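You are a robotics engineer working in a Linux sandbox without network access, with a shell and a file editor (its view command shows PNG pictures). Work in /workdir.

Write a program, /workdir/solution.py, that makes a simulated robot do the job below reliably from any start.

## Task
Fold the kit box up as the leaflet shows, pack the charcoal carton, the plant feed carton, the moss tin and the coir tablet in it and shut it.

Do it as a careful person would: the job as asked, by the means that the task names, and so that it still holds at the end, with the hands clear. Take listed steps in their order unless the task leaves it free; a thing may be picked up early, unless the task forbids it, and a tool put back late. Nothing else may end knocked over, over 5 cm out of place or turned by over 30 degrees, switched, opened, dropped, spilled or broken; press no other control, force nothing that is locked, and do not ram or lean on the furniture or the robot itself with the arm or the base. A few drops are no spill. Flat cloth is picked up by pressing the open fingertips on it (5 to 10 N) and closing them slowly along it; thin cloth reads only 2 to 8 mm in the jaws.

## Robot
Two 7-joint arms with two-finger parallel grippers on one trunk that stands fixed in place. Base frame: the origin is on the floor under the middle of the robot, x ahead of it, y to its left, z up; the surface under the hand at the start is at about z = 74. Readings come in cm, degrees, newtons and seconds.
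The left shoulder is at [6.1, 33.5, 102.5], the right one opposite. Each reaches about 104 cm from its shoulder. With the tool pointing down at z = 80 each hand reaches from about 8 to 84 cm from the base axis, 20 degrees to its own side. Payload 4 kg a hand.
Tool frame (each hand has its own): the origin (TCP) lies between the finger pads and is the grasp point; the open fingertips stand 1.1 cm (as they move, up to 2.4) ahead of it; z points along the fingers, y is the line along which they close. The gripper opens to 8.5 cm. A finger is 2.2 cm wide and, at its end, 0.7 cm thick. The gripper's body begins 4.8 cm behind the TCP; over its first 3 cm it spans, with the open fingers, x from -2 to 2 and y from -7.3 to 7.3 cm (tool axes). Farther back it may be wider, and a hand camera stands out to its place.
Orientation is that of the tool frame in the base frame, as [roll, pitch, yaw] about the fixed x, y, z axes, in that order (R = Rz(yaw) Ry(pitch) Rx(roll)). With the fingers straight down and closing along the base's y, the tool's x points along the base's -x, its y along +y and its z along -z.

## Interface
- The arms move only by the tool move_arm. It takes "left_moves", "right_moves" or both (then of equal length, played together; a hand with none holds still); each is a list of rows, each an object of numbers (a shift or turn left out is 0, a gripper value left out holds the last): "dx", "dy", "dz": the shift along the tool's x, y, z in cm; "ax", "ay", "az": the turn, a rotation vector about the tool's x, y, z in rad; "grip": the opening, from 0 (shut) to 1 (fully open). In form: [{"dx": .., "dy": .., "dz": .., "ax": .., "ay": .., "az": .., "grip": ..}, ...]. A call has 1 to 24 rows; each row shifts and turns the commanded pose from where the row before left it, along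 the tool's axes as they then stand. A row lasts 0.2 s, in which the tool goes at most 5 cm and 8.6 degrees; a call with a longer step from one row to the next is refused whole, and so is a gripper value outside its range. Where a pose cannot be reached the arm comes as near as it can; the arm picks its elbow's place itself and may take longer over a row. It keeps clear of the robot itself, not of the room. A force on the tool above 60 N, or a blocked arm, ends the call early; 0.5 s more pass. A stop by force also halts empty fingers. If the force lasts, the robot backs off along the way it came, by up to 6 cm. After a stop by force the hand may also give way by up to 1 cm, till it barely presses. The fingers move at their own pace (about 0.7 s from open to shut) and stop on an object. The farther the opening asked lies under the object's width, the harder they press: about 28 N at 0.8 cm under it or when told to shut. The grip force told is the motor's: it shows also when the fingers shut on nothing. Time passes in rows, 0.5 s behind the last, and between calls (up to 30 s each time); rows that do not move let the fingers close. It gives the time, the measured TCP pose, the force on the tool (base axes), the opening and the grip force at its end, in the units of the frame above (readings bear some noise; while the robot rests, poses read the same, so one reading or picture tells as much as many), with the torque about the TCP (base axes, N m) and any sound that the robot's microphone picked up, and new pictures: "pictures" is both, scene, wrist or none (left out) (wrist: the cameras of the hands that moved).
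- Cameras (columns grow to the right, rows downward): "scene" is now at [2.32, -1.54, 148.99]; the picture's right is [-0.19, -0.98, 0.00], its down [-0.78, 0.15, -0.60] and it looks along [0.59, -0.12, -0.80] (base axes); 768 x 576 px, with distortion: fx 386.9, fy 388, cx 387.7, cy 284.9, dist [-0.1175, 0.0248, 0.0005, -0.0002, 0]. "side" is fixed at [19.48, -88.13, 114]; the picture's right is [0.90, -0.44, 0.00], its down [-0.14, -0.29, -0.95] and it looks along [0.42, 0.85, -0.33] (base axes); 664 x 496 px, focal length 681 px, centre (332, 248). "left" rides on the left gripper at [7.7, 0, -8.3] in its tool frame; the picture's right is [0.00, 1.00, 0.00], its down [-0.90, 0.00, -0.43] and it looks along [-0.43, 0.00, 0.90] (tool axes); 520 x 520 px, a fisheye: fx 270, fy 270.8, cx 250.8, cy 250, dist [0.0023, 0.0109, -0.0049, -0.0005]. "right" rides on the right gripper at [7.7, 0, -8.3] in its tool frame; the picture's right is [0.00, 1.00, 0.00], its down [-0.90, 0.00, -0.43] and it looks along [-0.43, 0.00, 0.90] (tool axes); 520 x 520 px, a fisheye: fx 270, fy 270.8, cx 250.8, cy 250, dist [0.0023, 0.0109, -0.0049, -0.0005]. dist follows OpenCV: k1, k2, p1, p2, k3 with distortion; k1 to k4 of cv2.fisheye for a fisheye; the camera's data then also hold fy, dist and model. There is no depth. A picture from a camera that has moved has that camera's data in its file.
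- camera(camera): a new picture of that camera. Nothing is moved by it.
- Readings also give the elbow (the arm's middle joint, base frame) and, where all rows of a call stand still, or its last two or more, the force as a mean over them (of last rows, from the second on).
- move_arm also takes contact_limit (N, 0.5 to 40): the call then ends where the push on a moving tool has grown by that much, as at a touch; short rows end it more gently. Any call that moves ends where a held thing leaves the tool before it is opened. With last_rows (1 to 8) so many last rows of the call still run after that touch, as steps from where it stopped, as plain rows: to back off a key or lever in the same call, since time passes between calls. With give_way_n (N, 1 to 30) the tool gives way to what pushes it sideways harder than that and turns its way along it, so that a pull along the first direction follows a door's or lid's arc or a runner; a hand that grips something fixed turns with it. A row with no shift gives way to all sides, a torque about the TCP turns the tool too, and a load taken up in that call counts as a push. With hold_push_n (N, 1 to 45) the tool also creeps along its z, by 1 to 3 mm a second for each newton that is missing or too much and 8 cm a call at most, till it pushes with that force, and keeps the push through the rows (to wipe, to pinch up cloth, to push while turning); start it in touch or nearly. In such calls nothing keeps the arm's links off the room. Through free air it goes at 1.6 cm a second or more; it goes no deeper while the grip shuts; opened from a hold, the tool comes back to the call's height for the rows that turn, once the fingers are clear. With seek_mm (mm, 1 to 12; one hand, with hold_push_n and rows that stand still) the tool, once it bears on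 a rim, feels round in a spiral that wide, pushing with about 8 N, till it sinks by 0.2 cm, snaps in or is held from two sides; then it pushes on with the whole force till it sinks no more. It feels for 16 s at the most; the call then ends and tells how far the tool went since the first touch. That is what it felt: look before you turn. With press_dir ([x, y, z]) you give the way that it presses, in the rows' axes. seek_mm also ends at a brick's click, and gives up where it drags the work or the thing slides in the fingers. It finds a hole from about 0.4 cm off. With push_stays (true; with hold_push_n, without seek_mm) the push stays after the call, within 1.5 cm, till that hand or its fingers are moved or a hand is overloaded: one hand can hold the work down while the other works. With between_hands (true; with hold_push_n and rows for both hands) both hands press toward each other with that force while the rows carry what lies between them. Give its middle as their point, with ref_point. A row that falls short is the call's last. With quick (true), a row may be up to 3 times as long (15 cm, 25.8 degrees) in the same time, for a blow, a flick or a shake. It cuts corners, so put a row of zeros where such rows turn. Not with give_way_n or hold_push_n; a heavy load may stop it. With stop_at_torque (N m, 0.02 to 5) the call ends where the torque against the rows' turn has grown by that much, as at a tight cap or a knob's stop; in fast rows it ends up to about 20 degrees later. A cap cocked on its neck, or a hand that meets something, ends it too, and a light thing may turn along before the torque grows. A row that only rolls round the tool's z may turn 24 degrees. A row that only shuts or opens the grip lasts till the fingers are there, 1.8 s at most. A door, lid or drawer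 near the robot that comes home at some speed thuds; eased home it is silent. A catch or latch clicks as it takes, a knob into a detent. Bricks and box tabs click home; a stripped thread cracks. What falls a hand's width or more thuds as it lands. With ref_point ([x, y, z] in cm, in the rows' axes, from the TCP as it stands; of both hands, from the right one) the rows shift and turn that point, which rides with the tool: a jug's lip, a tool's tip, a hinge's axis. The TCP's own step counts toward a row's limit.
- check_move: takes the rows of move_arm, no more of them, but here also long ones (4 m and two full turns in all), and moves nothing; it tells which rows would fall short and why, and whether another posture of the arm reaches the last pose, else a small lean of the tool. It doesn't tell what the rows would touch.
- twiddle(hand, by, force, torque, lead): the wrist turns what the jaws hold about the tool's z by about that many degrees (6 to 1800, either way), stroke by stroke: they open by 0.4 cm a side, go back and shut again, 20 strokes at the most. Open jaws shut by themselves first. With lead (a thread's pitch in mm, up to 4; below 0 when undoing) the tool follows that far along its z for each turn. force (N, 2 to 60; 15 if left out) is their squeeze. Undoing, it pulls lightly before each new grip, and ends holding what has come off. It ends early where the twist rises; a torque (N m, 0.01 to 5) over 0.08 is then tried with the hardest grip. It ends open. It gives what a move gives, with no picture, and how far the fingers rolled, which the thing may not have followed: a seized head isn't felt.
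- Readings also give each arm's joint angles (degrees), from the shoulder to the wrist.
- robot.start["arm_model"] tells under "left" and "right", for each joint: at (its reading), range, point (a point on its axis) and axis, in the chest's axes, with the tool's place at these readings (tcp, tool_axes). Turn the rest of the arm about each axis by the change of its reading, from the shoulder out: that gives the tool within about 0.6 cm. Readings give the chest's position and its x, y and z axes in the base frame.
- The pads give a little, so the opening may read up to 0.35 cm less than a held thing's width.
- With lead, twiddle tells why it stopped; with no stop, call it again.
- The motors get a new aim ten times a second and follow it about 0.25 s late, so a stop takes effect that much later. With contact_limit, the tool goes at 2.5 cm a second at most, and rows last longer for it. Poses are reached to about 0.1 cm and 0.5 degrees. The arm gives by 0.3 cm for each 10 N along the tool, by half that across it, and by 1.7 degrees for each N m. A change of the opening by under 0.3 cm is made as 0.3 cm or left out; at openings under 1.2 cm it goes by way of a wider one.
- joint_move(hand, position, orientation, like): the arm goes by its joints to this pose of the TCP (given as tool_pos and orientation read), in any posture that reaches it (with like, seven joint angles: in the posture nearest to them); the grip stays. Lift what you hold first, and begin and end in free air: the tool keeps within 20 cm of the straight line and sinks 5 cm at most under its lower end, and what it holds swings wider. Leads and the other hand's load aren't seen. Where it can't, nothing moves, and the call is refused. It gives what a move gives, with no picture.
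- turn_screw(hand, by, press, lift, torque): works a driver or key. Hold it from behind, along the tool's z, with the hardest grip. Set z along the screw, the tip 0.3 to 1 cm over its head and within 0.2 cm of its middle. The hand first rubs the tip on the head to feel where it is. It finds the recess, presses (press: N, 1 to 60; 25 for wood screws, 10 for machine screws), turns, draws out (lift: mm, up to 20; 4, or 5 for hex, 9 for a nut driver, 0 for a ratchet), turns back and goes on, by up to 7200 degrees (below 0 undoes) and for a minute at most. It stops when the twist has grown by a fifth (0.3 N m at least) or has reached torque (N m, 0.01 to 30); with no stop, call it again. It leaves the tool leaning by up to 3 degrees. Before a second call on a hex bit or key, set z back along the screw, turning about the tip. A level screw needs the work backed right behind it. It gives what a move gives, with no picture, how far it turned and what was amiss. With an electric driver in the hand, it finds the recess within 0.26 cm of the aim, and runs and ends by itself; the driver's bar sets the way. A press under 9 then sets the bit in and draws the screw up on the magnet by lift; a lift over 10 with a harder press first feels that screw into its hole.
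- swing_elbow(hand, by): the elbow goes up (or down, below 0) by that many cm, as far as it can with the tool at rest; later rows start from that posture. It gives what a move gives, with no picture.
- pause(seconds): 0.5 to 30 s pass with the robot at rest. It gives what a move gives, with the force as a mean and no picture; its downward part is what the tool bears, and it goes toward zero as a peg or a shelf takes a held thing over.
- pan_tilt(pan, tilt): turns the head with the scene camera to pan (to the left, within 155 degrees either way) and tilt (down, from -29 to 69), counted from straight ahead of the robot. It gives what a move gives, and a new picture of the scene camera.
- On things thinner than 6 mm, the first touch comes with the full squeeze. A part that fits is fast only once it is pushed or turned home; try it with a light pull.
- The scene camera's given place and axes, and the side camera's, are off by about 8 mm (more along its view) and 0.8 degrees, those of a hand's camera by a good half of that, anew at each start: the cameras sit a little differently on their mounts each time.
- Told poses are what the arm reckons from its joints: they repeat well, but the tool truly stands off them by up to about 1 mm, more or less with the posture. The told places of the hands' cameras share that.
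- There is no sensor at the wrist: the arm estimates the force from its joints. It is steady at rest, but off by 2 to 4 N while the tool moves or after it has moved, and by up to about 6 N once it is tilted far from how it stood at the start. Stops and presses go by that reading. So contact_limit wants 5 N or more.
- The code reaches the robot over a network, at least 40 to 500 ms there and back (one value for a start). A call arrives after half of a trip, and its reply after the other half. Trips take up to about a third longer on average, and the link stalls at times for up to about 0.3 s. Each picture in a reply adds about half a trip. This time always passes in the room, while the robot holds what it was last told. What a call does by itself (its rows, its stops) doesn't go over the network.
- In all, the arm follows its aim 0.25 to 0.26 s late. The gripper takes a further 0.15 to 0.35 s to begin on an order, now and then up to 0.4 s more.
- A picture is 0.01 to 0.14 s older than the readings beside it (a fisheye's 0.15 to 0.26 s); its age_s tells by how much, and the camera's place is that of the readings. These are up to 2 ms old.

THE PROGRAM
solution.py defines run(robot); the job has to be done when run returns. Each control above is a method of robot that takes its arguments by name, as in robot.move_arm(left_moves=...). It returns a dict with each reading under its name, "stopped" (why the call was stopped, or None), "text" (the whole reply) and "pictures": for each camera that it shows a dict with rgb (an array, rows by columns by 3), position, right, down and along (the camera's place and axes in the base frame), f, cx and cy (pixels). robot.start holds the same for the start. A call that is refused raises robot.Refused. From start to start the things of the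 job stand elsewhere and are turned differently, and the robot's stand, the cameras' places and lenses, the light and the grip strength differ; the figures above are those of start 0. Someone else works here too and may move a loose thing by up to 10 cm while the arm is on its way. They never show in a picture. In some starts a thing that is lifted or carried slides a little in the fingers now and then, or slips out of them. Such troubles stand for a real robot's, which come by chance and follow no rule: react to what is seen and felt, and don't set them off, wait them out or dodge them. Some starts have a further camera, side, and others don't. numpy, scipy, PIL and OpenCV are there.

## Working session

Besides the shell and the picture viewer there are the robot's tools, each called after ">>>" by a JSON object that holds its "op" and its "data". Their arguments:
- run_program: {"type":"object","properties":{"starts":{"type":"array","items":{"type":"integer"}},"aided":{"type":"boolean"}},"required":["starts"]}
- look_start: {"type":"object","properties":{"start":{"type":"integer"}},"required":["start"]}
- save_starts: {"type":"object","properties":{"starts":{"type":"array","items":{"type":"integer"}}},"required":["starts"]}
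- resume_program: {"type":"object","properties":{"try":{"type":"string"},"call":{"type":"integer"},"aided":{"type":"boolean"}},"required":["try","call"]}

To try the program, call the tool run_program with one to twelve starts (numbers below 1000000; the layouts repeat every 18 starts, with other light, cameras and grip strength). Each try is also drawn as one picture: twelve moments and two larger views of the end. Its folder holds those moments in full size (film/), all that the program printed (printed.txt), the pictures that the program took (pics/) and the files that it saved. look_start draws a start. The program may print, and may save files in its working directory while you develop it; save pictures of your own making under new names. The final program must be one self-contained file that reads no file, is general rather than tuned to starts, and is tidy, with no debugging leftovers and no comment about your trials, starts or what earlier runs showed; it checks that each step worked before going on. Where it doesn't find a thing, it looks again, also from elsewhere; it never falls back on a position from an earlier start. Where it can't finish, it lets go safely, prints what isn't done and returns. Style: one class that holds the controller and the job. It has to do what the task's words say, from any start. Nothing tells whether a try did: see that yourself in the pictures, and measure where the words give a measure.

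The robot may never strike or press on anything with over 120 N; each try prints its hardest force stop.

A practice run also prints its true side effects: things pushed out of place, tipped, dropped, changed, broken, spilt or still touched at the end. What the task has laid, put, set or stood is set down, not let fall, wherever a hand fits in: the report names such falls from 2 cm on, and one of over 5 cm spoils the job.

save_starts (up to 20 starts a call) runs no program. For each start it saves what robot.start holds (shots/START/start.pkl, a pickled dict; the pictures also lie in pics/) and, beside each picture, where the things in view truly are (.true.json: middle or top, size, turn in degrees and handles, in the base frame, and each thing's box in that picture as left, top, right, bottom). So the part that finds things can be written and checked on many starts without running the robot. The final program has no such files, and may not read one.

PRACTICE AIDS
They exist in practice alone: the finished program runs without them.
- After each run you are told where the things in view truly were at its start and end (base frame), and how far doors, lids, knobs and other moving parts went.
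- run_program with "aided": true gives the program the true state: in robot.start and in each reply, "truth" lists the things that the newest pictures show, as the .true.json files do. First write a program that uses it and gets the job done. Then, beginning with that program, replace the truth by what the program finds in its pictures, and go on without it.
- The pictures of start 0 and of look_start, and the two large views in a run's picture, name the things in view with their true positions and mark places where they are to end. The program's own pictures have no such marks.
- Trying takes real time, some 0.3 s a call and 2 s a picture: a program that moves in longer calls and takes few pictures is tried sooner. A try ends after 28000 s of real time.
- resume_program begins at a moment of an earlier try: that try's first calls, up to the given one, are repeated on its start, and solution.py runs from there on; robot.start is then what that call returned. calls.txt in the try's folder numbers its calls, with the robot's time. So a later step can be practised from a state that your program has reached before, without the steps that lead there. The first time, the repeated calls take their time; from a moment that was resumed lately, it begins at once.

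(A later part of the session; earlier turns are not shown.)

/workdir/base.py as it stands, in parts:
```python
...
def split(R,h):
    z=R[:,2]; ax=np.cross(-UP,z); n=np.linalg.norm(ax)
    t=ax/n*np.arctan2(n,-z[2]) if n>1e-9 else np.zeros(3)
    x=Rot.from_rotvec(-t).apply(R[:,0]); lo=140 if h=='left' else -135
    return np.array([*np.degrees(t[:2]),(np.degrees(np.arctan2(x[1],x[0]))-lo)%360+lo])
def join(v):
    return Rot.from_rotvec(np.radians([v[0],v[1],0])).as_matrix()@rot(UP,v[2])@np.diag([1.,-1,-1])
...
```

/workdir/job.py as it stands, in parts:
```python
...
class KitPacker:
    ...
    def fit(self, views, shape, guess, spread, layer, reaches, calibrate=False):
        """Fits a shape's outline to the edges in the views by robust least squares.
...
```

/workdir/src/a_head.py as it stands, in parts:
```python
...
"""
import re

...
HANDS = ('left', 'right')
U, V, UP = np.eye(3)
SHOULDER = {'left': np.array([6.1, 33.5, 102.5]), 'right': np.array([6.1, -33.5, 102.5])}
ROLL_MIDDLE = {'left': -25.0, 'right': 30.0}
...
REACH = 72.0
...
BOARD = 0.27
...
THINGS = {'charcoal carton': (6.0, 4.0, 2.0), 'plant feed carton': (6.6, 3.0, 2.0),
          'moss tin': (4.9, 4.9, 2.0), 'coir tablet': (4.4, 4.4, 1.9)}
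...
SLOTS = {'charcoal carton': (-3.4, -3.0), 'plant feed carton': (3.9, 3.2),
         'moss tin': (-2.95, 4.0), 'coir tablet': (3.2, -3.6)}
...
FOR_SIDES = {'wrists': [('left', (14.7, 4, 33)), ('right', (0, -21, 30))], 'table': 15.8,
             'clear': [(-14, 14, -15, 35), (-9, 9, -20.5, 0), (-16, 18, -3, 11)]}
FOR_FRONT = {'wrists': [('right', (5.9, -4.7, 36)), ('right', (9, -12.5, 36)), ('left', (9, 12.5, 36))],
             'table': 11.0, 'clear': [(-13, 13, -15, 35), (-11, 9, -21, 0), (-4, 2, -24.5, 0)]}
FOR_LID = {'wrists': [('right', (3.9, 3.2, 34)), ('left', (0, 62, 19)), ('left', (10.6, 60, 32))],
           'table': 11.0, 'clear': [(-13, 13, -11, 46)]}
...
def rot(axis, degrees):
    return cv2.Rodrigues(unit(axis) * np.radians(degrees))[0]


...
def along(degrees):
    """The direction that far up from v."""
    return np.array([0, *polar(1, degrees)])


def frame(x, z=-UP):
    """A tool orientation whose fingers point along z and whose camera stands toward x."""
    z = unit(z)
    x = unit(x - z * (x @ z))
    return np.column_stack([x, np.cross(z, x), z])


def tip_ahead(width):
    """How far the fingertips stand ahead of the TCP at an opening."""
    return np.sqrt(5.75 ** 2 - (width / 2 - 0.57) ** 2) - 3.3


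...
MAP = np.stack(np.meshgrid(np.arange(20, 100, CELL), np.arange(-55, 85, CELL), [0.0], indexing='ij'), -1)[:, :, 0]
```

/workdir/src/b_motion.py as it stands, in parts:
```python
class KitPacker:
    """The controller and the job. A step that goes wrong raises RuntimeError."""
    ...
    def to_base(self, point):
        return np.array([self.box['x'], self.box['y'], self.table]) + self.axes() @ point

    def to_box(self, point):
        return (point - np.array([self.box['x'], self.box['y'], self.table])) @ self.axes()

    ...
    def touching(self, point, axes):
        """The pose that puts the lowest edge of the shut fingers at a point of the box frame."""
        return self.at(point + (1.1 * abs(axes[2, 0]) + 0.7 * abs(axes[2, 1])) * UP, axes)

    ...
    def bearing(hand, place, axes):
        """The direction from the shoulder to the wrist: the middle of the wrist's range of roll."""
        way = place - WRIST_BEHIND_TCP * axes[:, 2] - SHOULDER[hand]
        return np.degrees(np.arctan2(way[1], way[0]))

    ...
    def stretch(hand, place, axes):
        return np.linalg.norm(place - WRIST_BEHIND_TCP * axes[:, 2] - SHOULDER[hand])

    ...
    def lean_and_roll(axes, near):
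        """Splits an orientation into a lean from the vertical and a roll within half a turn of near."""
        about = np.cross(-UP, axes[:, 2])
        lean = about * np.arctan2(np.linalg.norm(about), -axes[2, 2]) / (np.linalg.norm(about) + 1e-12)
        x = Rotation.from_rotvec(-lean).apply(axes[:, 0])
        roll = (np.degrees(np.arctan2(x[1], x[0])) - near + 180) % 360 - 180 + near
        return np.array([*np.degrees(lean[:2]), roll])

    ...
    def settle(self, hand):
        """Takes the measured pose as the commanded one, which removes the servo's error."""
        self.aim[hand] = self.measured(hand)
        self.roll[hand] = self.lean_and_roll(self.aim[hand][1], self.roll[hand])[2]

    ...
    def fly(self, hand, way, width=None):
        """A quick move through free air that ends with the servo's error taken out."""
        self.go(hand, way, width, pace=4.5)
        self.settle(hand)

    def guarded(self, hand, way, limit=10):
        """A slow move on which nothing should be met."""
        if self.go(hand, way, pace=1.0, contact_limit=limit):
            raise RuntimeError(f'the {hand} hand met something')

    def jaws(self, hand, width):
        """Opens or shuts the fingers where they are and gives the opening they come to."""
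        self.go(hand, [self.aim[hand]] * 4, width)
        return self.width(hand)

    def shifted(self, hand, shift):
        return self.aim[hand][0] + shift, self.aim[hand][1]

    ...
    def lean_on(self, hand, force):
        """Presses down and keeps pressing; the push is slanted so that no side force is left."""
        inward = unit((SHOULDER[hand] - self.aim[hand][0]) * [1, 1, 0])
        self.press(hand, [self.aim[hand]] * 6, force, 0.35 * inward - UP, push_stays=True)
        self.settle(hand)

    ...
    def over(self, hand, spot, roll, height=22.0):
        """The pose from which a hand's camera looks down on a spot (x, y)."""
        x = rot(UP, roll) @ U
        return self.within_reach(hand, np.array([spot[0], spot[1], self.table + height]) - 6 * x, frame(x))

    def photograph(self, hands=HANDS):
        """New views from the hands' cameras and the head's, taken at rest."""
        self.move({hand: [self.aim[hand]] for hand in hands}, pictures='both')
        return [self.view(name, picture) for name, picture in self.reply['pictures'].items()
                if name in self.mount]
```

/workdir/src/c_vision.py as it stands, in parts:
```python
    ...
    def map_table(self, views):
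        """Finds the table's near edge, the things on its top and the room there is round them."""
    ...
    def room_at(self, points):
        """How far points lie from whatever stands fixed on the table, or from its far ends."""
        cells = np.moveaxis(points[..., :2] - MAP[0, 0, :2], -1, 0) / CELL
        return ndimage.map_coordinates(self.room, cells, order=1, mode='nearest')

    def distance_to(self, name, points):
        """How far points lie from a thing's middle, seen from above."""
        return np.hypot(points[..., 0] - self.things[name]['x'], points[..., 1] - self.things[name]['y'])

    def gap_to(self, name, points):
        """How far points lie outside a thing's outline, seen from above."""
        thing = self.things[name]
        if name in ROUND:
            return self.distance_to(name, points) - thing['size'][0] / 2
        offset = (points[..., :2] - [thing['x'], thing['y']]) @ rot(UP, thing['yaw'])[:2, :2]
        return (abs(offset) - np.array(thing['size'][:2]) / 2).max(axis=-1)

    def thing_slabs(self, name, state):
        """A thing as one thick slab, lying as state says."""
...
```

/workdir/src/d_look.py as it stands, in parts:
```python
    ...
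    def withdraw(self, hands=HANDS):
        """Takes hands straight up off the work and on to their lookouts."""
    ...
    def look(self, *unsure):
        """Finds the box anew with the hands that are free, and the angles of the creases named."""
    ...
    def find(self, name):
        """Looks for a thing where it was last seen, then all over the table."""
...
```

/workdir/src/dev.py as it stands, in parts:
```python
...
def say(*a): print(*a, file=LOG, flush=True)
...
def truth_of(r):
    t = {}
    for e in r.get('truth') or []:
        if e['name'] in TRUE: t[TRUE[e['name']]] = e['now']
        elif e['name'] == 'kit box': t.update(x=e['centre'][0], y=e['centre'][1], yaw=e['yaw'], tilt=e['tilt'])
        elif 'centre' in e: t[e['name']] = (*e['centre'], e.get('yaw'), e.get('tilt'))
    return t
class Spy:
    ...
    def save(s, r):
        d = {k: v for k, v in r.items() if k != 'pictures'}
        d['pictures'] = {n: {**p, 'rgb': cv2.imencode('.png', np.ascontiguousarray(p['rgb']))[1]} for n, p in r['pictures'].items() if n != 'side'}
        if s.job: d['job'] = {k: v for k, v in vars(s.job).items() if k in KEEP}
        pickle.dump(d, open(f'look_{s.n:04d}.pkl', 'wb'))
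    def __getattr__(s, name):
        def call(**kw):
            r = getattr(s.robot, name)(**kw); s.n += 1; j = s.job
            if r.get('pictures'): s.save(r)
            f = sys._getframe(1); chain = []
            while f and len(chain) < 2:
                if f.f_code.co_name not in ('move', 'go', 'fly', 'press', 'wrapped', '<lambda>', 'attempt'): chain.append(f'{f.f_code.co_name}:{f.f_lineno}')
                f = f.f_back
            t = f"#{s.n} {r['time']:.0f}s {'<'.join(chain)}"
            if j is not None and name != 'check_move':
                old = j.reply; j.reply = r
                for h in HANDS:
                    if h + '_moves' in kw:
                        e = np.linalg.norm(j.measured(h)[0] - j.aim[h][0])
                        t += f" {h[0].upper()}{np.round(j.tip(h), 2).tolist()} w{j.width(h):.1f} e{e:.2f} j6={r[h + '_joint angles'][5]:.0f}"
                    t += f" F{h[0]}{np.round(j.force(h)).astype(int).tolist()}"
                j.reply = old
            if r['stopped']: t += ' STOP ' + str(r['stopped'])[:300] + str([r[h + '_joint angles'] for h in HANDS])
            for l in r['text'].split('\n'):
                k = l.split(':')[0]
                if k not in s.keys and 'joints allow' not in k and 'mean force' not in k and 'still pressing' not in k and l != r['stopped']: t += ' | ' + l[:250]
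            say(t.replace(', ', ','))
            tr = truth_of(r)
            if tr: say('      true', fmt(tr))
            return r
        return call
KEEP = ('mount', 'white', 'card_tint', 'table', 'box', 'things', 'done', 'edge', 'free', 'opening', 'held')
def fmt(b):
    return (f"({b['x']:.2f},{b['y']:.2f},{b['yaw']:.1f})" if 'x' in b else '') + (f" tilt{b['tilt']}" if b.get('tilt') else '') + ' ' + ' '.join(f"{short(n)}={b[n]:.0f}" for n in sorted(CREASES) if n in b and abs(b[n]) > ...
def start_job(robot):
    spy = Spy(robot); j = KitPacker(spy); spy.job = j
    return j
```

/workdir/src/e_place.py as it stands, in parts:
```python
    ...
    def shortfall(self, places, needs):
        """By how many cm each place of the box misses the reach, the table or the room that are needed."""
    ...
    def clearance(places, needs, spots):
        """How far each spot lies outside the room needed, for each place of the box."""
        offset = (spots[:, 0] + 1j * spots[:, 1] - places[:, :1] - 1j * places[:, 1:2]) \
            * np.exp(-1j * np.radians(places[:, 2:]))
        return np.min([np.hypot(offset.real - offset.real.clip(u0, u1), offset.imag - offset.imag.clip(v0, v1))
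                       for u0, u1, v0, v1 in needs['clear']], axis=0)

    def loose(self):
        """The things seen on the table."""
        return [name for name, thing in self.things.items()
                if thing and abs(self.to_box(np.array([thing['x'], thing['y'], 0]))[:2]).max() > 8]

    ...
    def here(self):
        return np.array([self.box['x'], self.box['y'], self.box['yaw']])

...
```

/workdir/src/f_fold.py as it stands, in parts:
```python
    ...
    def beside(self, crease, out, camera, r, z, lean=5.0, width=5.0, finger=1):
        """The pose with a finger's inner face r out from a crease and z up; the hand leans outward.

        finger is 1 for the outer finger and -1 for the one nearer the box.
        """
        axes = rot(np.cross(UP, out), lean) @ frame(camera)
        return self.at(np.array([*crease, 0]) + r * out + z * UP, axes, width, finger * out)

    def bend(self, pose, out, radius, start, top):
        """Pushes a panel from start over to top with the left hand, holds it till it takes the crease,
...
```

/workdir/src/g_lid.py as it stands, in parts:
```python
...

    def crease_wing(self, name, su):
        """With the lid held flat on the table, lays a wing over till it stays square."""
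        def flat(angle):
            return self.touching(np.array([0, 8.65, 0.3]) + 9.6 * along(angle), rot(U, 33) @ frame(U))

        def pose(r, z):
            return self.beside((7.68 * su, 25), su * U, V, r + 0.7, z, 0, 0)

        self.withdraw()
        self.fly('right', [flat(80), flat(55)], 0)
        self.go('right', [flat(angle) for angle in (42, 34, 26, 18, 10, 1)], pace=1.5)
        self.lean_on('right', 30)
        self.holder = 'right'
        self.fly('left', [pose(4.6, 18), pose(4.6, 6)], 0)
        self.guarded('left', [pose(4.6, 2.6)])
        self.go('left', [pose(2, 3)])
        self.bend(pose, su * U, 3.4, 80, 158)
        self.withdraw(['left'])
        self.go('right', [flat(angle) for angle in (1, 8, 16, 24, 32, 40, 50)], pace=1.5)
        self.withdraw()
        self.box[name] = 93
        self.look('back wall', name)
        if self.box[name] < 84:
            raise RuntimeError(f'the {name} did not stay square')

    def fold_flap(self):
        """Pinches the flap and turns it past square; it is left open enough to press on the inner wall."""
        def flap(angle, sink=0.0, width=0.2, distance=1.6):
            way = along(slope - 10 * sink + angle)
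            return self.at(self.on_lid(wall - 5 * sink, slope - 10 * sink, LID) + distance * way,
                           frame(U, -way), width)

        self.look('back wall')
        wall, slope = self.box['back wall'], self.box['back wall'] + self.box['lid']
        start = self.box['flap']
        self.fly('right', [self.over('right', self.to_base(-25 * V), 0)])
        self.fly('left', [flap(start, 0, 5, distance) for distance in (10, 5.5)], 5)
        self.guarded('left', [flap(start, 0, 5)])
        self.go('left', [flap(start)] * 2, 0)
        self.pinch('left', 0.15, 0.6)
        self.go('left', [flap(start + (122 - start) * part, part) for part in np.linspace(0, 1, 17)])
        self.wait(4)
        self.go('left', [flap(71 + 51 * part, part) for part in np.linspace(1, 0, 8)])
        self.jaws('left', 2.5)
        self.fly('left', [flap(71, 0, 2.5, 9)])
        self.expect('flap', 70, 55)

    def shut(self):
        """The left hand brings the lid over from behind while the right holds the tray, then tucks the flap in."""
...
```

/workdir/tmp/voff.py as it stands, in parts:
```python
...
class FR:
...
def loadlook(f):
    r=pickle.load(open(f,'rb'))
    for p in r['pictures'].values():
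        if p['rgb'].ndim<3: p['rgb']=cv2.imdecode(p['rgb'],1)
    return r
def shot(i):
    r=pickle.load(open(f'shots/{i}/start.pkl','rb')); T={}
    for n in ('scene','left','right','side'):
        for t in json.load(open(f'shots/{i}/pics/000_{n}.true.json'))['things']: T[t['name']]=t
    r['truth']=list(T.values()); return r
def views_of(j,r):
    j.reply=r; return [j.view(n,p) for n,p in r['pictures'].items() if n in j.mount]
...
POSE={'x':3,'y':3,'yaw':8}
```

```bash
cd /workdir && python3 - <<'EOF'
p='src/g_lid.py'; s=open(p).read()
old=s[s.index("    def crease_wing(self"):s.index("    def fold_flap")]
new='''    def crease_wings(self):
        """With the lid held flat on the table, lays the wings over till they stay square."""
        def flat(angle):
            return self.touching(np.array([0, 8.65, 0.3]) + 9.6 * along(angle), rot(U, 33) @ frame(U))

        def pose(r, z):
            return self.beside((7.68 * su, 25), su * U, V, r + 0.7, z, 0, 0)

        if self.holder:
            self.jaws(self.holder, 3)
        self.look()
        self.withdraw()
        self.fly('left', [self.over('left', self.to_base(38 * V), self.box['yaw'] + 90)])
        self.fly('right', [flat(80), flat(55)], 0)
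        self.go('right', [flat(angle) for angle in (42, 34, 26, 18, 10, 1)], pace=1.5)
        self.lean_on('right', 30)
        for name, su in (('near wing', -1), ('far wing', 1)):
            if self.box[name] < 86:
                self.fly('left', [pose(4.6, 10), pose(4.6, 6)], 0)
                self.guarded('left', [pose(4.6, 2.6)])
                self.go('left', [pose(2, 3)])
                self.bend(pose, su * U, 3.4, 80, 158)
                self.go('left', [pose(2, 10)])
                self.box[name] = 93
        self.fly('left', [self.over('left', self.to_base(42 * V), self.box['yaw'])])
        self.go('right', [flat(angle) for angle in (1, 8, 16, 24, 32, 40, 50, 80)], pace=1.5)
        self.settle('right')
        self.look('back wall', 'near wing', 'far wing')
        if min(self.box['near wing'], self.box['far wing']) < 86:
            raise RuntimeError('a wing did not stay square')

'''
s=s.replace(old,new); open(p,'w').write(s)
EOF
cat > src/h_things.py <<'EOF'

    # ---------------------------------------------------------------- the things

    def holding(self, thing, grip):
        """The right hand's pose on a thing. A grip is (turn from the thing's length, lean, width)."""
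        turn, lean, width = grip
        axes = rot(UP, thing['yaw'] + turn) @ rot(V, -lean) @ frame(U)
        tip = np.array([thing['x'], thing['y'], self.table + thing['foot'] + 0.7])
        return tip + axes[:, 2] * [0.9, 0.9, 0] + 0.5 * np.sin(np.radians(lean)) * UP \
            - axes[:, 2] * tip_ahead(width), axes

    def awkward(self, name, thing, grip, play):
        """By how many cm a grip on a thing lacks reach, or room for fingers that stand play off it."""
        place, axes = self.holding(thing, grip)
        roll = self.lean_and_roll(axes, ROLL_MIDDLE['right'])[2]
        middle = np.array([thing['x'], thing['y'], 0])
        fingers = np.array([middle + axes @ [x, side * (grip[2] / 2 + play + 0.9), 0]
                            for side in (-1, 1) for x in (-1.1, 0, 1.1)])
        walls = abs(abs(np.array([self.to_box(finger)[:2] for finger in fingers])).max(axis=1) - 8.2) - 1.2
        gaps = [self.gap_to(other, fingers).min() for other in THINGS if other != name and self.things[other]]
        return max(self.stretch('right', place, axes) - (REACH - 1), -min(walls.min(), *gaps, 9),
                   (abs(roll - self.bearing('right', place, axes)) - 130) / 10)

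    def grips(self, name):
        """The grips on a thing, the easiest first."""
        thing = self.things[name]
        grips = [(turn, lean, thing['size'][1 if turn % 180 == 0 else 0])
                 for turn in range(0, 360, 15 if name in ROUND else 90) for lean in (0, 12, 25, 45)]

        def effort(grip):
            roll = (thing['yaw'] + grip[0] - self.box['yaw'] - 60 + 180) % 360 - 180
            return 20 * max(0, self.awkward(name, thing, grip, 0.8) + 0.3) + grip[1] / 15 + abs(roll) / 150 \
                + 5 * (grip[1] > 25 or grip[2] > thing['size'][1])
        return sorted(grips, key=effort)

    def pick(self, name):
        """Takes a thing in the right hand, looking again from just above it; gives the grip."""
        self.find(name)
        for _ in range(4):
            thing, grip = self.things[name], self.grips(name)[0]
            place, axes = self.holding(thing, grip)
            opening = min(8.5, grip[2] + 1.6)
            self.fly('right', [(place - 12 * axes[:, 2], axes), (place - 6 * axes[:, 2], axes)], opening)
            seen = self.find_thing(self.photograph(['right']), name, self.top & (self.distance_to(name, MAP) < 3))
            if seen:
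                break
            self.withdraw(['right'])
            self.find(name)
        else:
            raise RuntimeError(f'the {name} does not lie still')
        thing.update(x=seen['x'], y=seen['y'])
        place, axes = self.holding(thing, grip)
        self.go('right', [(place - 3 * axes[:, 2], axes)])
        self.guarded('right', [(place, axes)])
        self.jaws('right', grip[2] - 0.7)
        self.carried = name
        self.still_held(grip)
        return grip

    def still_held(self, grip):
        if self.width('right') < grip[2] - 0.5:
            name, self.carried = self.carried, None
            raise RuntimeError(f'the {name} is not in the hand')

    def put(self, goal, grip):
        """Carries what the right hand holds to goal, low but over the tray's walls, and sets it down."""
        start = self.things[self.carried]
        turn = (self.lean_and_roll(self.holding(goal, grip)[1], ROLL_MIDDLE['right'])[2] - self.roll['right'])
        way = []
        for part in np.linspace(0, 1, 13):
            thing = {key: start[key] + part * (goal[key] - start[key]) for key in ('x', 'y')}
            off_box = abs(self.to_box(np.array([thing['x'], thing['y'], 0]))[:2]).max()
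            thing.update(yaw=start['yaw'] + part * turn, foot=np.interp(off_box, (15, 20), (6.6, 3.0)))
            way.append(self.holding(thing, grip))
        for poses in (way[:1], way[1:]):
            self.go('right', poses, pace=2.5)
            self.still_held(grip)
        self.settle('right')
        self.go('right', [self.holding({**goal, 'foot': goal['foot'] + 2.5}, grip)])
        self.go('right', [self.holding({**goal, 'foot': goal['foot'] - 0.1}, grip)], pace=0.5, contact_limit=7)
        self.still_held(grip)
        self.jaws('right', min(8.5, grip[2] + 0.9))
        self.things[self.carried], self.carried = goal, None
        self.fly('right', [self.shifted('right', -9 * self.aim['right'][1][:, 2])])

    def set_aside(self, name, places, needs):
        """Puts a thing down within easy reach, clear of the room needed at these places of the box."""
        grip = self.pick(name)
        thing = self.things[name]
        spots = MAP[::2, ::2][self.top[::2, ::2]]
        slack = [self.room_at(spots) - 4, spots[:, 0] - self.edge - 5,
                 REACH - 8 - np.linalg.norm(spots[:, :2] - SHOULDER['right'][:2], axis=1)]
        slack += [self.clearance(places, need, spots).min(axis=0) - 5 for need in needs]
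        slack += [self.distance_to(other, spots) - 9 for other in self.loose() if other != name]
        x, y, _ = spots[np.argmax(np.minimum(np.min(slack, axis=0), 0) - 0.02 * self.distance_to(name, spots))]
        roll = 0 if grip[2] > thing['size'][1] else 60
        self.put({**thing, 'x': x, 'y': y, 'yaw': roll - grip[0], 'foot': 0.0}, grip)
        self.withdraw(['right'])

    def slot(self, name, grip):
        """The free place on the box's floor nearest to the one meant for a thing."""
        def lying(u, v):
            x, y, _ = self.to_base(np.array([u, v, 0]))
            return {**self.things[name], 'x': x, 'y': y, 'yaw': self.box['yaw'] + 90 - grip[0], 'foot': BOARD}

        def cost(spot):
            outline = self.thing_slabs(name, lying(*spot))[0][0]
            gaps = [self.gap_to(other, outline).min() for other in THINGS if other != name and self.things[other]]
            short = max(self.awkward(name, lying(*spot), grip, 0.45), 0.5 - min(*gaps, 9),
                        abs(spot[1]) + self.things[name]['size'][0] / 2 - 6.6)
            return 10 * max(0, short) + np.linalg.norm(np.subtract(spot, SLOTS[name]))
        return lying(*min([SLOTS[name]] + [(u, v) for u in np.arange(-4, 4.1) for v in np.arange(-4, 4.1)], key=cost))

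    def is_packed(self, name):
        """Whether a thing lies on the floor, clear of where the wings and the flap come down."""
        outline = self.thing_slabs(name, self.things[name])[0][0]
        return abs(np.array([self.to_box(point)[:2] for point in outline])).max() < 7.2

    def pack(self, name):
        """Puts a thing into the box; one that lies too far for a good grip is fetched nearer first."""
        self.look()
        self.fly('left', [self.over('left', self.to_base(40 * V), self.box['yaw'], 26)])
        self.find(name)
        if self.is_packed(name):
            return
        turn, lean, width = self.grips(name)[0]
        if lean > 25 or width > self.things[name]['size'][1]:
            self.set_aside(name, self.here()[None], [FOR_LID])
        grip = self.pick(name)
        self.put(self.slot(name, grip), grip)
        self.withdraw(['right'])
        self.find(name)
        if not self.is_packed(name):
            raise RuntimeError(f'the {name} does not lie in the box')
EOF
cat > src/i_job.py <<'EOF'

    # ---------------------------------------------------------------- the job

    def let_go(self):
        """Sets down what is carried, frees both hands and lifts them clear."""
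        if self.carried:
            self.go('right', [self.shifted('right', (self.table + 2 - self.aim['right'][0][2]) * UP)],
                    pace=0.5, contact_limit=7)
        self.carried = self.holder = None
        for hand in HANDS:
            self.settle(hand)
            if self.tip(hand)[2] < 18:
                self.jaws(hand, min(8.5, self.width(hand) + 1.5))
                self.fly(hand, [self.shifted(hand, -7 * self.aim[hand][1][:, 2])])
        self.withdraw()

    def attempt(self, label, step, unsure):
        """Runs a step till it has worked; before another go it looks at the creases it may have changed."""
        for i in range(4):
            try:
                if i:
                    self.let_go()
                    if unsure is not None:
                        self.look(*unsure)
                step()
                return True
            except (RuntimeError, self.robot.Refused) as error:
                print(f'{label}: {error}')
        return False

    def steps_of_job(self):
        """The steps in the leaflet's order: (what for, how, the creases it changes)."""
        sides = (('near', -1), ('far', 1))
        steps = [('find the box', self.survey, None)]
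        steps += [(f'fold the {side} side', partial(self.fold_side, f'{side} side', su), [f'{side} side'])
                  for side, su in sides]
        steps += [(f'fold the {side} {end} ear', partial(self.fold_ear, f'{side} {end} ear', su, sv),
                   [f'{side} {end} ear']) for end, sv in (('front', -1), ('back', 1)) for side, su in sides]
        steps += [('raise the front wall', self.raise_front, ['front wall']),
                  ('roll the inner wall', self.roll_inner_wall, ['front wall', 'wall top', 'inner wall']),
                  ('raise the back wall', self.raise_back, ['back wall'])]
        steps += [(f'fold the {side} wing', partial(self.fold_wing, f'{side} wing', su),
                   ['back wall', f'{side} wing']) for side, su in sides]
        steps += [('crease the wings', self.crease_wings, ['back wall', 'near wing', 'far wing']),
                  ('fold the flap', self.fold_flap, ['back wall', 'flap'])]
        steps += [(f'pack the {name}', partial(self.pack, name), []) for name in THINGS]
        return steps + [('shut the box', self.shut, ['back wall', 'lid', 'flap'])]

    def run(self):
        steps = self.steps_of_job()
        while steps and self.attempt(*steps[0]):
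            steps.pop(0)
        if steps:
            print('Not done:', '; '.join(step[0] for step in steps))
            self.attempt('let go', self.let_go, None)
        else:
            print('The box is folded, packed and shut.')


def run(robot):
    KitPacker(robot).run()
EOF
sed -i 's/^import re$/import re\nfrom functools import partial/' src/a_head.py
python3 - <<'EOF'
p='/workdir/src/dev.py'; s=open(p).read()
s=s.replace("KEEP = ('mount', 'white', 'card_tint', 'table', 'box', 'things', 'done', 'edge', 'free', 'opening', 'held')","KEEP = ('mount', 'white', 'table', 'box', 'things', 'edge', 'opening', 'holder', 'carried')")
s=s.replace("""        if s.job: d['job'] = {k: v for k, v in vars(s.job).items() if k in KEEP}
""","""        if s.job: d['job'] = {k: v for k, v in vars(s.job).items() if k in KEEP}
""")
s=s.replace("not in ('move', 'go', 'fly', 'press', 'wrapped', '<lambda>', 'attempt')","not in ('move', 'go', 'fly', 'press', 'wrapped', '<lambda>', 'attempt', 'guarded', 'jaws', 'photograph', 'pinch', 'wait')")
s=s[:s.index("def start_job")]+'''class DevPacker(KitPacker):
    def attempt(self, label, step, unsure):
        say('=====', label, f"call {self.robot.n} t={self.reply['time']:.0f}")
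        pickle.dump({k: v for k, v in vars(self).items() if k not in ('robot', 'reply')}, open(f'state_{self.robot.n:04d}.pkl', 'wb'))
        def wrapped():
            try: step()
            except Exception as e:
                say('!!!!!', label, repr(e), traceback.format_exc().split('\\n')[-7:-1] if not isinstance(e, RuntimeError) else ''); raise
        return super().attempt(label, wrapped, unsure)
    def locate(self, views, unsure):
        t0 = _time.process_time(); q = super().locate(views, unsure); t = truth_of(self.reply)
        e = [round(self.box[k] - t[k], 1) for k in ('x', 'y', 'yaw')] if 'x' in t else ''
        say(f'      SEEN {q:.2f}', fmt(self.box), 'err', str(e).replace('np.float64', ''), {short(n): round(self.box[n] - t[n]) for n in unsure if n in t}, f'{_time.process_time() - t0:.1f}s')
        return q
    def find_thing(self, views, name, area):
        f = super().find_thing(views, name, area); t = truth_of(self.reply).get(name)
        say('      THING', name, f and f"({f['x']:.1f},{f['y']:.1f},{f['yaw']:.0f}) sure {f['sure']:.2f}", 'true', t)
        return f
    def plan(self, needs, later):
        g, b = super().plan(needs, later)
        say('      PLAN', np.round(self.here(), 1), '->', np.round(g, 1), b, 'short', np.round(self.shortfall(np.array([self.here(), g]), needs), 1), 'edge', self.edge)
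        return g, b
def start_job(robot):
    spy = Spy(robot); j = DevPacker(spy); spy.job = j
    return j
def run(robot):
    start_job(robot).run()
'''
open(p,'w').write(s)
EOF
echo "" > x0.py; ./build x0.py && cat > tmp/t7.py <<'EOF'
exec(open('/workdir/tmp/voff.py').read())
def go(tag,j,vs):
    j.map_table(vs); t0=time.time(); s=f'{tag} edge {j.edge} {np.round(j.here(),0)}'
    for needs in ((FOR_SIDES,FOR_FRONT),(FOR_FRONT,),(FOR_LID,)):
        g,b=j.plan(needs[0],needs[1:]); 
        s+=' | '+('stay' if (g==j.here()).all() else str(g[:2]))+f' {j.shortfall(g[None],needs[0])[0]:.1f} '+','.join(n[:4] for n in b)
        j.box.update(zip(('x','y','yaw'),g))
        for n in b: j.things[n]=None
    print(s,round(time.time()-t0,1))
for i in range(18):
    r=shot(i); j=KitPacker(FR(r)); vs=views_of(j,r); t=truth_of(r); j.box.update({k:t[k] for k in POSE})
    j.box,sup=j.fit(vs,j.box_slabs,j.box,{'x':.05,'y':.05,'yaw':.3},'card',(2,1.5,1,0.6,0.4,0.4),calibrate=True)
    go(i,j,vs)
for s in (33,34,29,26):
    L=[loadlook(f) for f in sorted(glob.glob(f'runs/029_start{s}/look_*.pkl'))]
    j=KitPacker(FR(L[0])); t=truth_of(L[0]); vs=sum((views_of(j,r) for r in L[:3]),[])
    j.box.update({k:t[k] for k in POSE})
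    j.box,sup=j.fit(vs,j.box_slabs,j.box,POSE,'card',(2,1.5,1,0.6,0.4,0.4,.4),calibrate=True)
    go(s,j,vs)
EOF
python3 tmp/t7.py
```

```text
0 edge 36.25 [55.  7. 22.] | [54.75  7.  ] -1.2  | stay -2.2  | stay -2.2  0.1
1 edge 31.25 [46. 15. 35.] | [48.75 15.5 ] -1.6  | stay -4.4  | [49.75 14.  ] -1.3  0.1
2 edge 36.25 [55. 28. -7.] | [53.25 28.5 ] -1.2  | [48.75 22.  ] -1.3 moss,coir | [48.75 16.  ] -1.5  0.1
3 edge 40.75 [56. 10. 23.] | [55.25 20.5 ] 1.6  | [52.75 18.  ] -1.0  | [52.75 12.5 ] -1.0  0.1
4 edge 41.25 [58. 10. 17.] | [58.25 18.  ] -1.2  | [55.25 15.  ] -1.3  | [53.75 11.  ] -1.3  0.1
5 edge 40.75 [59. 13. 30.] | [57.75 11.5 ] -1.2  | stay -1.3  | [55.75  9.  ] -1.4  0.1
6 edge 36.25 [48. 13. 13.] | [53.25 14.5 ] -1.2  | stay -3.1  | [52.25 13.  ] -1.3  0.1
7 edge 36.25 [56. 25. -0.] | stay -3.0  | [50.75 20.  ] -1.3 plan,moss | [48.75 16.  ] -1.5  0.1
8 edge 41.25 [ 57.   3. -24.] | [58.25 11.  ] -1.2  | stay -1.2  | [56.25  8.5 ] -1.3  0.1
9 edge 31.25 [48. 15.  0.] | stay -0.7  | [47.75 16.  ] -4.2  | stay -2.1  0.1
10 edge 45.75 [60. 11. -6.] | [62.25 23.  ] -0.7  | [58.25 11.  ] -1.2 moss | [58.25  6.  ] -1.2  0.1
11 edge 35.75 [ 51.   7. -28.] | [54.75  4.5 ] -1.3  | stay -2.0  | [52.75  4.5 ] -1.4  0.1
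12 edge 41.25 [65.  9. 26.] | [56.25  0.5 ] 0.9  | [53.75  6.5 ] -1.2  | stay -1.3  0.1
13 edge 41.25 [55. 16. -3.] | stay 2.5  | [53.75 13.  ] -1.3 coir | stay -0.2  0.1
14 edge 36.25 [63.  8. -1.] | [58.75  8.5 ] -1.3  | stay -2.2  | [56.75  8.  ] -1.3  0.1
15 edge 31.25 [51. 20. 41.] | [49.25 21.5 ] -2.2  | stay -1.3  | [47.75 17.  ] -1.4  0.1
16 edge 36.25 [55. 25. 39.] | [52.25 31.  ] -0.0  | [48.75 22.  ] -1.3 coir | [48.75 16.  ] -1.5  0.1
17 edge 36.25 [49. 15.  8.] | [51.25 16.5 ] 0.8  | stay -0.8  | [50.25 15.  ] -1.2  0.1
33 edge 31.25 [51. 20. 41.] | [49.25 21.5 ] -2.2  | stay -1.3  | [46.75 18.  ] -1.2  0.1
34 edge 36.25 [56. 25. 39.] | [55.25 31.5 ] -1.3  | [48.75 22.  ] -1.3 coir | [48.75 16.  ] -1.5  0.1
29 edge 36.25 [ 51.   7. -28.] | [53.25  7.5 ] -1.2  | stay -6.0  | stay -4.3  0.1
26 edge 41.25 [ 57.   3. -24.] | [58.25  8.5 ] -1.2  | stay -2.6  | stay 0.2  0.1
```

>>> {"op": "run_program", "data": {"starts": [63,35,18,28], "aided": true}}

```text
start 63: the program ran to its end; ended at 548 s after 258 calls; force stops 0; side effects: none; picture: runs/030_start63/film.png
truly, at the start (base frame, cm): kit box middle [48.0, 14.9, 74.1], turned 0.0 degrees; charcoal carton middle [57.2, -16.9, 75.0], turned 52.0 degrees; kit box inside top [48.0, 15.1, 74.3], turned 0.0 degrees; plant feed carton middle [67.8, -2.1, 75.0], turned 29.0 degrees; moss tin middle [39.7, -15.3, 75.0], turned -25.0 degrees; coir tablet middle [53.9, -8.8, 74.9], turned -6.0 degrees; kit box back wall middle [48.0, 26.1, 74.1], turned to -0.0 degrees (shut 90.0, open 0.0); kit box right side middle [58.7, 15.0, 74.1], turned to -0.0 degrees (shut 90.0, open 0.0); kit box right back ear middle [58.7, 26.1, 74.1], turned to 0.0 degrees (shut 90.0, open 0.0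); kit box left side middle [37.3, 14.9, 74.1], turned to -0.0 degrees (shut 90.0, open 0.0); kit box left back ear middle [37.3, 26.0, 74.1], turned to 0.0 degrees (shut 90.0, open 0.0); kit box front wall middle [48.1, 3.7, 74.1], turned to -0.0 degrees (shut 90.0, open 0.0); kit box right front ear middle [58.8, 3.7, 74.1], turned to -0.0 degrees (shut 90.0, open 0.0); kit box lid middle [47.9, 36.8, 74.1], turned to 0.0 degrees (shut 90.0, open 0.0); kit box wall top middle [48.1, 0.8, 74.1], turned to -0.0 degrees (shut 90.0, open 0.0); kit box right lid wing middle [57.6, 37.2, 74.1], turned to 0.0 degrees (shut 90.0, open 0.0)
truly, at the end (base frame, cm): kit box middle [47.3, 15.6, 74.1], turned 1.0 degrees; charcoal carton middle [57.2, -16.9, 75.0], turned 52.0 degrees; kit box inside top [47.3, 15.7, 74.3], turned 1.0 degrees; plant feed carton middle [67.8, -2.1, 75.0], turned 29.0 degrees; moss tin middle [39.7, -15.3, 75.0], turned -25.0 degrees; coir tablet middle [53.9, -8.8, 74.9], turned -6.0 degrees; kit box inner wall middle [47.4, 6.0, 79.8], turned to 72.7 degrees (shut 90.0, open 0.0); kit box wall top middle [47.4, 3.7, 78.5], turned to 32.6 degrees (shut 90.0, open 0.0); kit box left front ear middle [42.0, 7.0, 76.8], turned to 85.8 degrees (shut 90.0, open 0.0); kit box left back ear middle [41.8, 24.2, 76.8], turned to 83.5 degrees (shut 90.0, open 0.0); kit box front wall middle [47.4, 5.3, 76.2], turned to 51.9 degrees (shut 90.0, open 0.0); kit box right front ear middle [52.8, 7.0, 76.9], turned to 84.4 degrees (shut 90.0, open 0.0); kit box left lid wing middle [37.4, 37.7, 74.2], turned to 0.0 degrees (shut 90.0, open 0.0); kit box back wall middle [47.2, 26.8, 74.2], turned to 0.1 degrees (shut 90.0, open 0.0); kit box lid middle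 [47.1, 37.5, 74.2], turned to -0.1 degrees (shut 90.0, open 0.0); kit box right back ear middle [52.7, 24.3, 76.9], turned to 83.1 degrees (shut 90.0, open 0.0)
truly, parts that move: kit box back wall turns from 90 (shut) to 0 (open) degrees: -0 at the start, -0 to 0.2 on the way, 0.1 at the end; kit box right side turns from 90 (shut) to 0 (open) degrees: -0 at the start, -0 to 146 on the way, 86.2 at the end; kit box right back ear turns from 90 (shut) to 0 (open) degrees: 0 at the start, -27 to 143.4 on the way, 83.1 at the end; kit box left side turns from 90 (shut) to 0 (open) degrees: -0 at the start, -0 to 149.6 on the way, 88 at the end; kit box left back ear turns from 90 (shut) to 0 (open) degrees: 0 at the start, -39.5 to 142.8 on the way, 83.5 at the end; kit box front wall turns from 90 (shut) to 0 (open) degrees: -0 at the start, -0 to 92.5 on the way, 51.9 at the end; kit box right front ear turns from 90 (shut) to 0 (open) degrees: -0 at the start, -27 to 142.8 on the way, 84.4 at the end; kit box lid turns from 90 (shut) to 0 (open) degrees: 0 at the start, -0.2 to 0 on the way, -0.1 at the end
roll the inner wall: the front wall did not stay folded
roll the inner wall: the front wall did not stay folded
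roll the inner wall: the front wall did not stay folded
roll the inner wall: the front wall did not stay folded
Not done: roll the inner wall; raise the back wall; fold the near wing; fold the far wing; crease the wings; fold the flap; pack the charcoal carton; pack the plant feed carton; pack the moss tin; pack the coir tablet; shut the box

start 35: the program ran to its end; ended at 831 s after 372 calls; force stops 1, the hardest at 60 N; side effects: none; picture: runs/030_start35/film.png
truly, at the start (base frame, cm): kit box middle [49.1, 15.1, 74.1], turned 8.0 degrees; charcoal carton middle [59.8, -13.7, 75.0], turned 36.0 degrees; kit box inside top [49.1, 15.3, 74.3], turned 8.0 degrees; plant feed carton middle [77.6, -6.2, 75.0], turned 6.0 degrees; moss tin middle [49.4, -11.2, 75.0], turned 169.0 degrees; coir tablet middle [69.0, -2.2, 74.9], turned 23.0 degrees; kit box back wall middle [47.5, 26.2, 74.1], turned to -0.0 degrees (shut 90.0, open 0.0); kit box right side middle [59.7, 16.6, 74.1], turned to -0.0 degrees (shut 90.0, open 0.0); kit box right back ear middle [58.1, 27.7, 74.1], turned to 0.0 degrees (shut 90.0, open 0.0); kit box left side middle [38.5, 13.6, 74.1], turned to -0.0 degrees (shut 90.0, open 0.0); kit box left back ear middle [36.9, 24.7, 74.1], turned to 0.0 degrees (shut 90.0, open 0.0); kit box front wall middle [50.7, 4.0, 74.1], turned to -0.0 degrees (shut 90.0, open 0.0); kit box right front ear middle [61.3, 5.5, 74.1], turned to -0.0 degrees (shut 90.0, open 0.0); kit box lid middle [46.0, 36.8, 74.1], turned to 0.0 degrees (shut 90.0, open 0.0); kit box wall top middle [51.1, 1.2, 74.1], turned to -0.0 degrees (shut 90.0, open 0.0); kit box right lid wing middle [55.5, 38.5, 74.1], turned to 0.0 degrees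 (shut 90.0, open 0.0)
truly, at the end (base frame, cm): kit box middle [51.0, 13.4, 74.1], turned 0.0 degrees; charcoal carton middle [47.7, 10.3, 75.3], turned 91.0 degrees; kit box inside top [51.0, 13.5, 74.3], turned 0.0 degrees; plant feed carton middle [54.8, 16.6, 75.3], turned 91.0 degrees; moss tin middle [48.2, 17.5, 75.3], turned -160.0 degrees; coir tablet middle [54.3, 9.6, 75.2], turned 53.0 degrees; kit box wall top middle [51.0, 5.0, 79.2], turned to 91.1 degrees (shut 90.0, open 0.0); kit box left front ear middle [45.8, 5.0, 76.7], turned to 89.6 degrees (shut 90.0, open 0.0); kit box lid flap middle [51.0, 5.8, 77.2], turned to 87.5 degrees (shut 90.0, open 0.0); kit box left back ear middle [45.7, 21.7, 76.7], turned to 89.5 degrees (shut 90.0, open 0.0); kit box front wall middle [51.0, 4.7, 76.7], turned to 89.4 degrees (shut 90.0, open 0.0); kit box inner wall middle [51.0, 5.4, 76.7], turned to 88.1 degrees (shut 90.0, open 0.0); kit box back wall middle [51.0, 22.1, 76.7], turned to 87.5 degrees (shut 90.0, open 0.0); kit box lid middle [51.0, 14.1, 79.3], turned to 92.2 degrees (shut 90.0, open 0.0); kit box right front ear middle [56.3, 5.0, 76.7], turned to 89.6 degrees (shut 90.0, open 0.0); kit box left lid wing middle [43.3, 13.7, 77.3], turned to 90.3 degrees (shut 90.0, open 0.0)
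truly, parts that move: kit box back wall turns from 90 (shut) to 0 (open) degrees: -0 at the start, -0 to 90.6 on the way, 87.5 at the end; kit box right side turns from 90 (shut) to 0 (open) degrees: -0 at the start, -0 to 149 on the way, 89.4 at the end; kit box right back ear turns from 90 (shut) to 0 (open) degrees: 0 at the start, -36.7 to 144 on the way, 89.5 at the end; kit box left side turns from 90 (shut) to 0 (open) degrees: -0 at the start, -0 to 156.3 on the way, 89.8 at the end; kit box left back ear turns from 90 (shut) to 0 (open) degrees: 0 at the start, -63.4 to 145.1 on the way, 89.5 at the end; kit box front wall turns from 90 (shut) to 0 (open) degrees: -0 at the start, -0 to 90.7 on the way, 89.4 at the end; kit box right front ear turns from 90 (shut) to 0 (open) degrees: -0 at the start, -36.8 to 144.5 on the way, 89.6 at the end; kit box lid turns from 90 (shut) to 0 (open) degrees: 0 at the start, -1.7 to 92.2 on the way, 92.2 at the end
fold the near side: stopped in row 3 (right hand): the force on the tool passed its limit at 60 N (the readings are from after the stop); the commanded pose is now the measured one
The box is folded, packed and shut.

start 18: the program ran to its end; ended at 506 s after 214 calls; force stops 0; side effects: kit box front is still touched; kit box inner is still touched; picture: runs/030_start18/film.png
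truly, at the start (base frame, cm): kit box middle [55.3, 7.0, 74.1], turned 22.0 degrees; charcoal carton middle [59.9, -23.4, 75.0], turned 27.0 degrees; kit box inside top [55.2, 7.2, 74.3], turned 22.0 degrees; plant feed carton middle [75.6, -32.4, 75.0], turned -162.0 degrees; moss tin middle [47.5, -23.6, 75.0], turned -102.0 degrees; coir tablet middle [54.0, -34.2, 74.9], turned -148.0 degrees; kit box left side middle [45.4, 2.9, 74.1], turned to -0.0 degrees (shut 90.0, open 0.0); kit box left back ear middle [41.1, 13.3, 74.1], turned to 0.0 degrees (shut 90.0, open 0.0); kit box left front ear middle [49.6, -7.5, 74.1], turned to -0.0 degrees (shut 90.0, open 0.0); kit box back wall middle [51.0, 17.4, 74.1], turned to -0.0 degrees (shut 90.0, open 0.0); kit box left lid wing middle [37.9, 24.0, 74.1], turned to 0.0 degrees (shut 90.0, open 0.0); kit box front wall middle [59.5, -3.4, 74.1], turned to -0.0 degrees (shut 90.0, open 0.0); kit box wall top middle [60.6, -6.1, 74.1], turned to -0.0 degrees (shut 90.0, open 0.0); kit box inner wall middle [61.7, -8.7, 74.1], turned to -0.0 degrees (shut 90.0, open 0.0); kit box lid middle [47.0, 27.3, 74.1], turned to 0.0 degrees (shut 90.0, open 0.0); kit box right side middle [65.2, 11.0, 74.1], turned to -0.0 degrees (shut 90.0, open 0.0)
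truly, at the end (base frame, cm): kit box middle [46.7, 2.1, 93.1], turned -9.0 degrees; charcoal carton middle [59.9, -23.4, 75.0], turned 27.0 degrees; kit box inside top [46.8, 2.3, 93.2], turned -9.0 degrees; plant feed carton middle [75.6, -32.4, 75.0], turned -162.0 degrees; moss tin middle [47.5, -23.6, 75.0], turned -102.0 degrees; coir tablet middle [54.0, -34.2, 74.9], turned -148.0 degrees; kit box inner wall middle [45.5, -5.8, 96.0], turned to 120.3 degrees (shut 90.0, open 0.0); kit box front wall middle [45.4, -6.4, 95.6], turned to 90.5 degrees (shut 90.0, open 0.0); kit box wall top middle [45.5, -6.1, 98.3], turned to 59.1 degrees (shut 90.0, open 0.0); kit box lid middle [50.0, 23.7, 92.1], turned to -2.3 degrees (shut 90.0, open 0.0); kit box left front ear middle [40.4, -5.4, 95.5], turned to 90.0 degrees (shut 90.0, open 0.0); kit box right front ear middle [50.6, -6.9, 95.5], turned to 90.0 degrees (shut 90.0, open 0.0); kit box left lid wing middle [40.5, 25.5, 92.1], turned to 0.0 degrees (shut 90.0, open 0.0); kit box back wall middle [48.4, 13.2, 93.0], turned to -2.9 degrees (shut 90.0, open 0.0); kit box right lid wing middle [59.6, 22.6, 92.1], turned to 0.0 degrees (shut 90.0, open 0.0); kit box left side middle [38.7, 3.3, 95.7], turned to 91.4 degrees (shut 90.0, open 0.0)
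truly, parts that move: kit box left side turns from 90 (shut) to 0 (open) degrees: -0 at the start, -0 to 150.2 on the way, 91.4 at the end; kit box left back ear turns from 90 (shut) to 0 (open) degrees: 0 at the start, -41.9 to 144.8 on the way, 84.5 at the end; kit box left front ear turns from 90 (shut) to 0 (open) degrees: -0 at the start, -41.9 to 144.1 on the way, 90 at the end; kit box back wall turns from 90 (shut) to 0 (open) degrees: -0 at the start, -2.9 to 0.2 on the way, -2.9 at the end; kit box left lid wing turns from 90 (shut) to 0 (open) degrees: 0 at the start, 0 to 0 on the way, 0 at the end; kit box front wall turns from 90 (shut) to 0 (open) degrees: -0 at the start, -0 to 91.9 on the way, 90.5 at the end; kit box wall top turns from 90 (shut) to 0 (open) degrees: -0 at the start, -0 to 59.1 on the way, 59.1 at the end; kit box inner wall turns from 90 (shut) to 0 (open) degrees: -0 at the start, -0.6 to 128 on the way, 120.3 at the end
roll the inner wall: the front wall did not stay folded
roll the inner wall: the front wall did not stay folded
roll the inner wall: the right hand missed the card
roll the inner wall: the box is not where or how it should be
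Not done: roll the inner wall; raise the back wall; fold the near wing; fold the far wing; crease the wings; fold the flap; pack the charcoal carton; pack the plant feed carton; pack the moss tin; pack the coir tablet; shut the box

start 28: the program ran to its end; ended at 499 s after 227 calls; force stops 0; side effects: none; picture: runs/030_start28/film.png
truly, at the start (base frame, cm): kit box middle [60.4, 10.7, 74.1], turned -6.0 degrees; charcoal carton middle [60.4, -23.7, 75.0], turned 156.0 degrees; kit box inside top [60.4, 10.8, 74.3], turned -6.0 degrees; plant feed carton middle [80.3, -8.0, 75.0], turned 67.0 degrees; moss tin middle [53.4, -14.7, 75.0], turned -36.0 degrees; coir tablet middle [71.2, -17.0, 74.9], turned 14.0 degrees; kit box left side middle [49.7, 11.7, 74.1], turned to -0.0 degrees (shut 90.0, open 0.0); kit box left back ear middle [50.8, 22.8, 74.1], turned to 0.0 degrees (shut 90.0, open 0.0); kit box back wall middle [61.5, 21.9, 74.1], turned to -0.0 degrees (shut 90.0, open 0.0); kit box left front ear middle [48.7, 0.5, 74.1], turned to -0.0 degrees (shut 90.0, open 0.0); kit box front wall middle [59.3, -0.5, 74.1], turned to -0.0 degrees (shut 90.0, open 0.0); kit box wall top middle [59.0, -3.4, 74.1], turned to -0.0 degrees (shut 90.0, open 0.0); kit box right side middle [71.1, 9.6, 74.1], turned to -0.0 degrees (shut 90.0, open 0.0); kit box left lid wing middle [52.9, 33.8, 74.1], turned to 0.0 degrees (shut 90.0, open 0.0); kit box right back ear middle [72.1, 20.8, 74.1], turned to 0.0 degrees (shut 90.0, open 0.0); kit box lid middle [62.5, 32.5, 74.1], turned to 0.0 degrees (shut 90.0, open 0.0)
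truly, at the end (base frame, cm): kit box middle [58.7, 5.2, 74.1], turned 0.0 degrees; charcoal carton middle [60.4, -23.7, 75.0], turned 156.0 degrees; kit box inside top [58.7, 5.3, 74.3], turned 0.0 degrees; plant feed carton middle [80.3, -8.0, 75.0], turned 67.0 degrees; moss tin middle [52.1, -18.9, 75.0], turned -37.0 degrees; coir tablet middle [71.2, -17.0, 74.9], turned 14.0 degrees; kit box left side middle [50.6, 5.2, 76.7], turned to 90.0 degrees (shut 90.0, open 0.0); kit box left front ear middle [53.5, -3.2, 76.7], turned to 89.6 degrees (shut 90.0, open 0.0); kit box left back ear middle [53.4, 13.7, 76.7], turned to 85.7 degrees (shut 90.0, open 0.0); kit box inner wall middle [58.7, -2.8, 76.7], turned to 88.7 degrees (shut 90.0, open 0.0); kit box wall top middle [58.7, -3.2, 79.3], turned to 90.5 degrees (shut 90.0, open 0.0); kit box front wall middle [58.7, -3.5, 76.7], turned to 89.4 degrees (shut 90.0, open 0.0); kit box back wall middle [58.7, 16.4, 74.2], turned to 0.0 degrees (shut 90.0, open 0.0); kit box right front ear middle [64.0, -3.2, 76.7], turned to 89.6 degrees (shut 90.0, open 0.0); kit box right back ear middle [64.0, 13.8, 76.7], turned to 84.7 degrees (shut 90.0, open 0.0); kit box right side middle [66.9, 5.2, 76.7], turned to 90.0 degrees (shut 90.0, open 0.0)
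truly, parts that move: kit box left side turns from 90 (shut) to 0 (open) degrees: -0 at the start, -0 to 154.4 on the way, 90 at the end; kit box left back ear turns from 90 (shut) to 0 (open) degrees: 0 at the start, -57.2 to 147 on the way, 85.7 at the end; kit box back wall turns from 90 (shut) to 0 (open) degrees: -0 at the start, -0 to 0.2 on the way, 0 at the end; kit box left front ear turns from 90 (shut) to 0 (open) degrees: -0 at the start, -57.3 to 143.7 on the way, 89.6 at the end; kit box front wall turns from 90 (shut) to 0 (open) degrees: -0 at the start, -0 to 90.9 on the way, 89.4 at the end; kit box wall top turns from 90 (shut) to 0 (open) degrees: -0 at the start, -0 to 96.7 on the way, 90.5 at the end; kit box right side turns from 90 (shut) to 0 (open) degrees: -0 at the start, -0 to 159.1 on the way, 90 at the end; kit box left lid wing turns from 90 (shut) to 0 (open) degrees: 0 at the start, 0 to 0.1 on the way, 0 at the end
fold the far side: the far side did not stay folded
fold the near front ear: a pose is out of reach
fold the near front ear: a pose is out of reach
raise the back wall: a pose is out of reach
raise the back wall: a pose is out of reach
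raise the back wall: a pose is out of reach
raise the back wall: a pose is out of reach
Not done: raise the back wall; fold the near wing; fold the far wing; crease the wings; fold the flap; pack the charcoal carton; pack the plant feed carton; pack the moss tin; pack the coir tablet; shut the box
let go: a pose is out of reach
let go: a pose is out of reach
let go: a pose is out of reach
let go: a pose is out of reach
```

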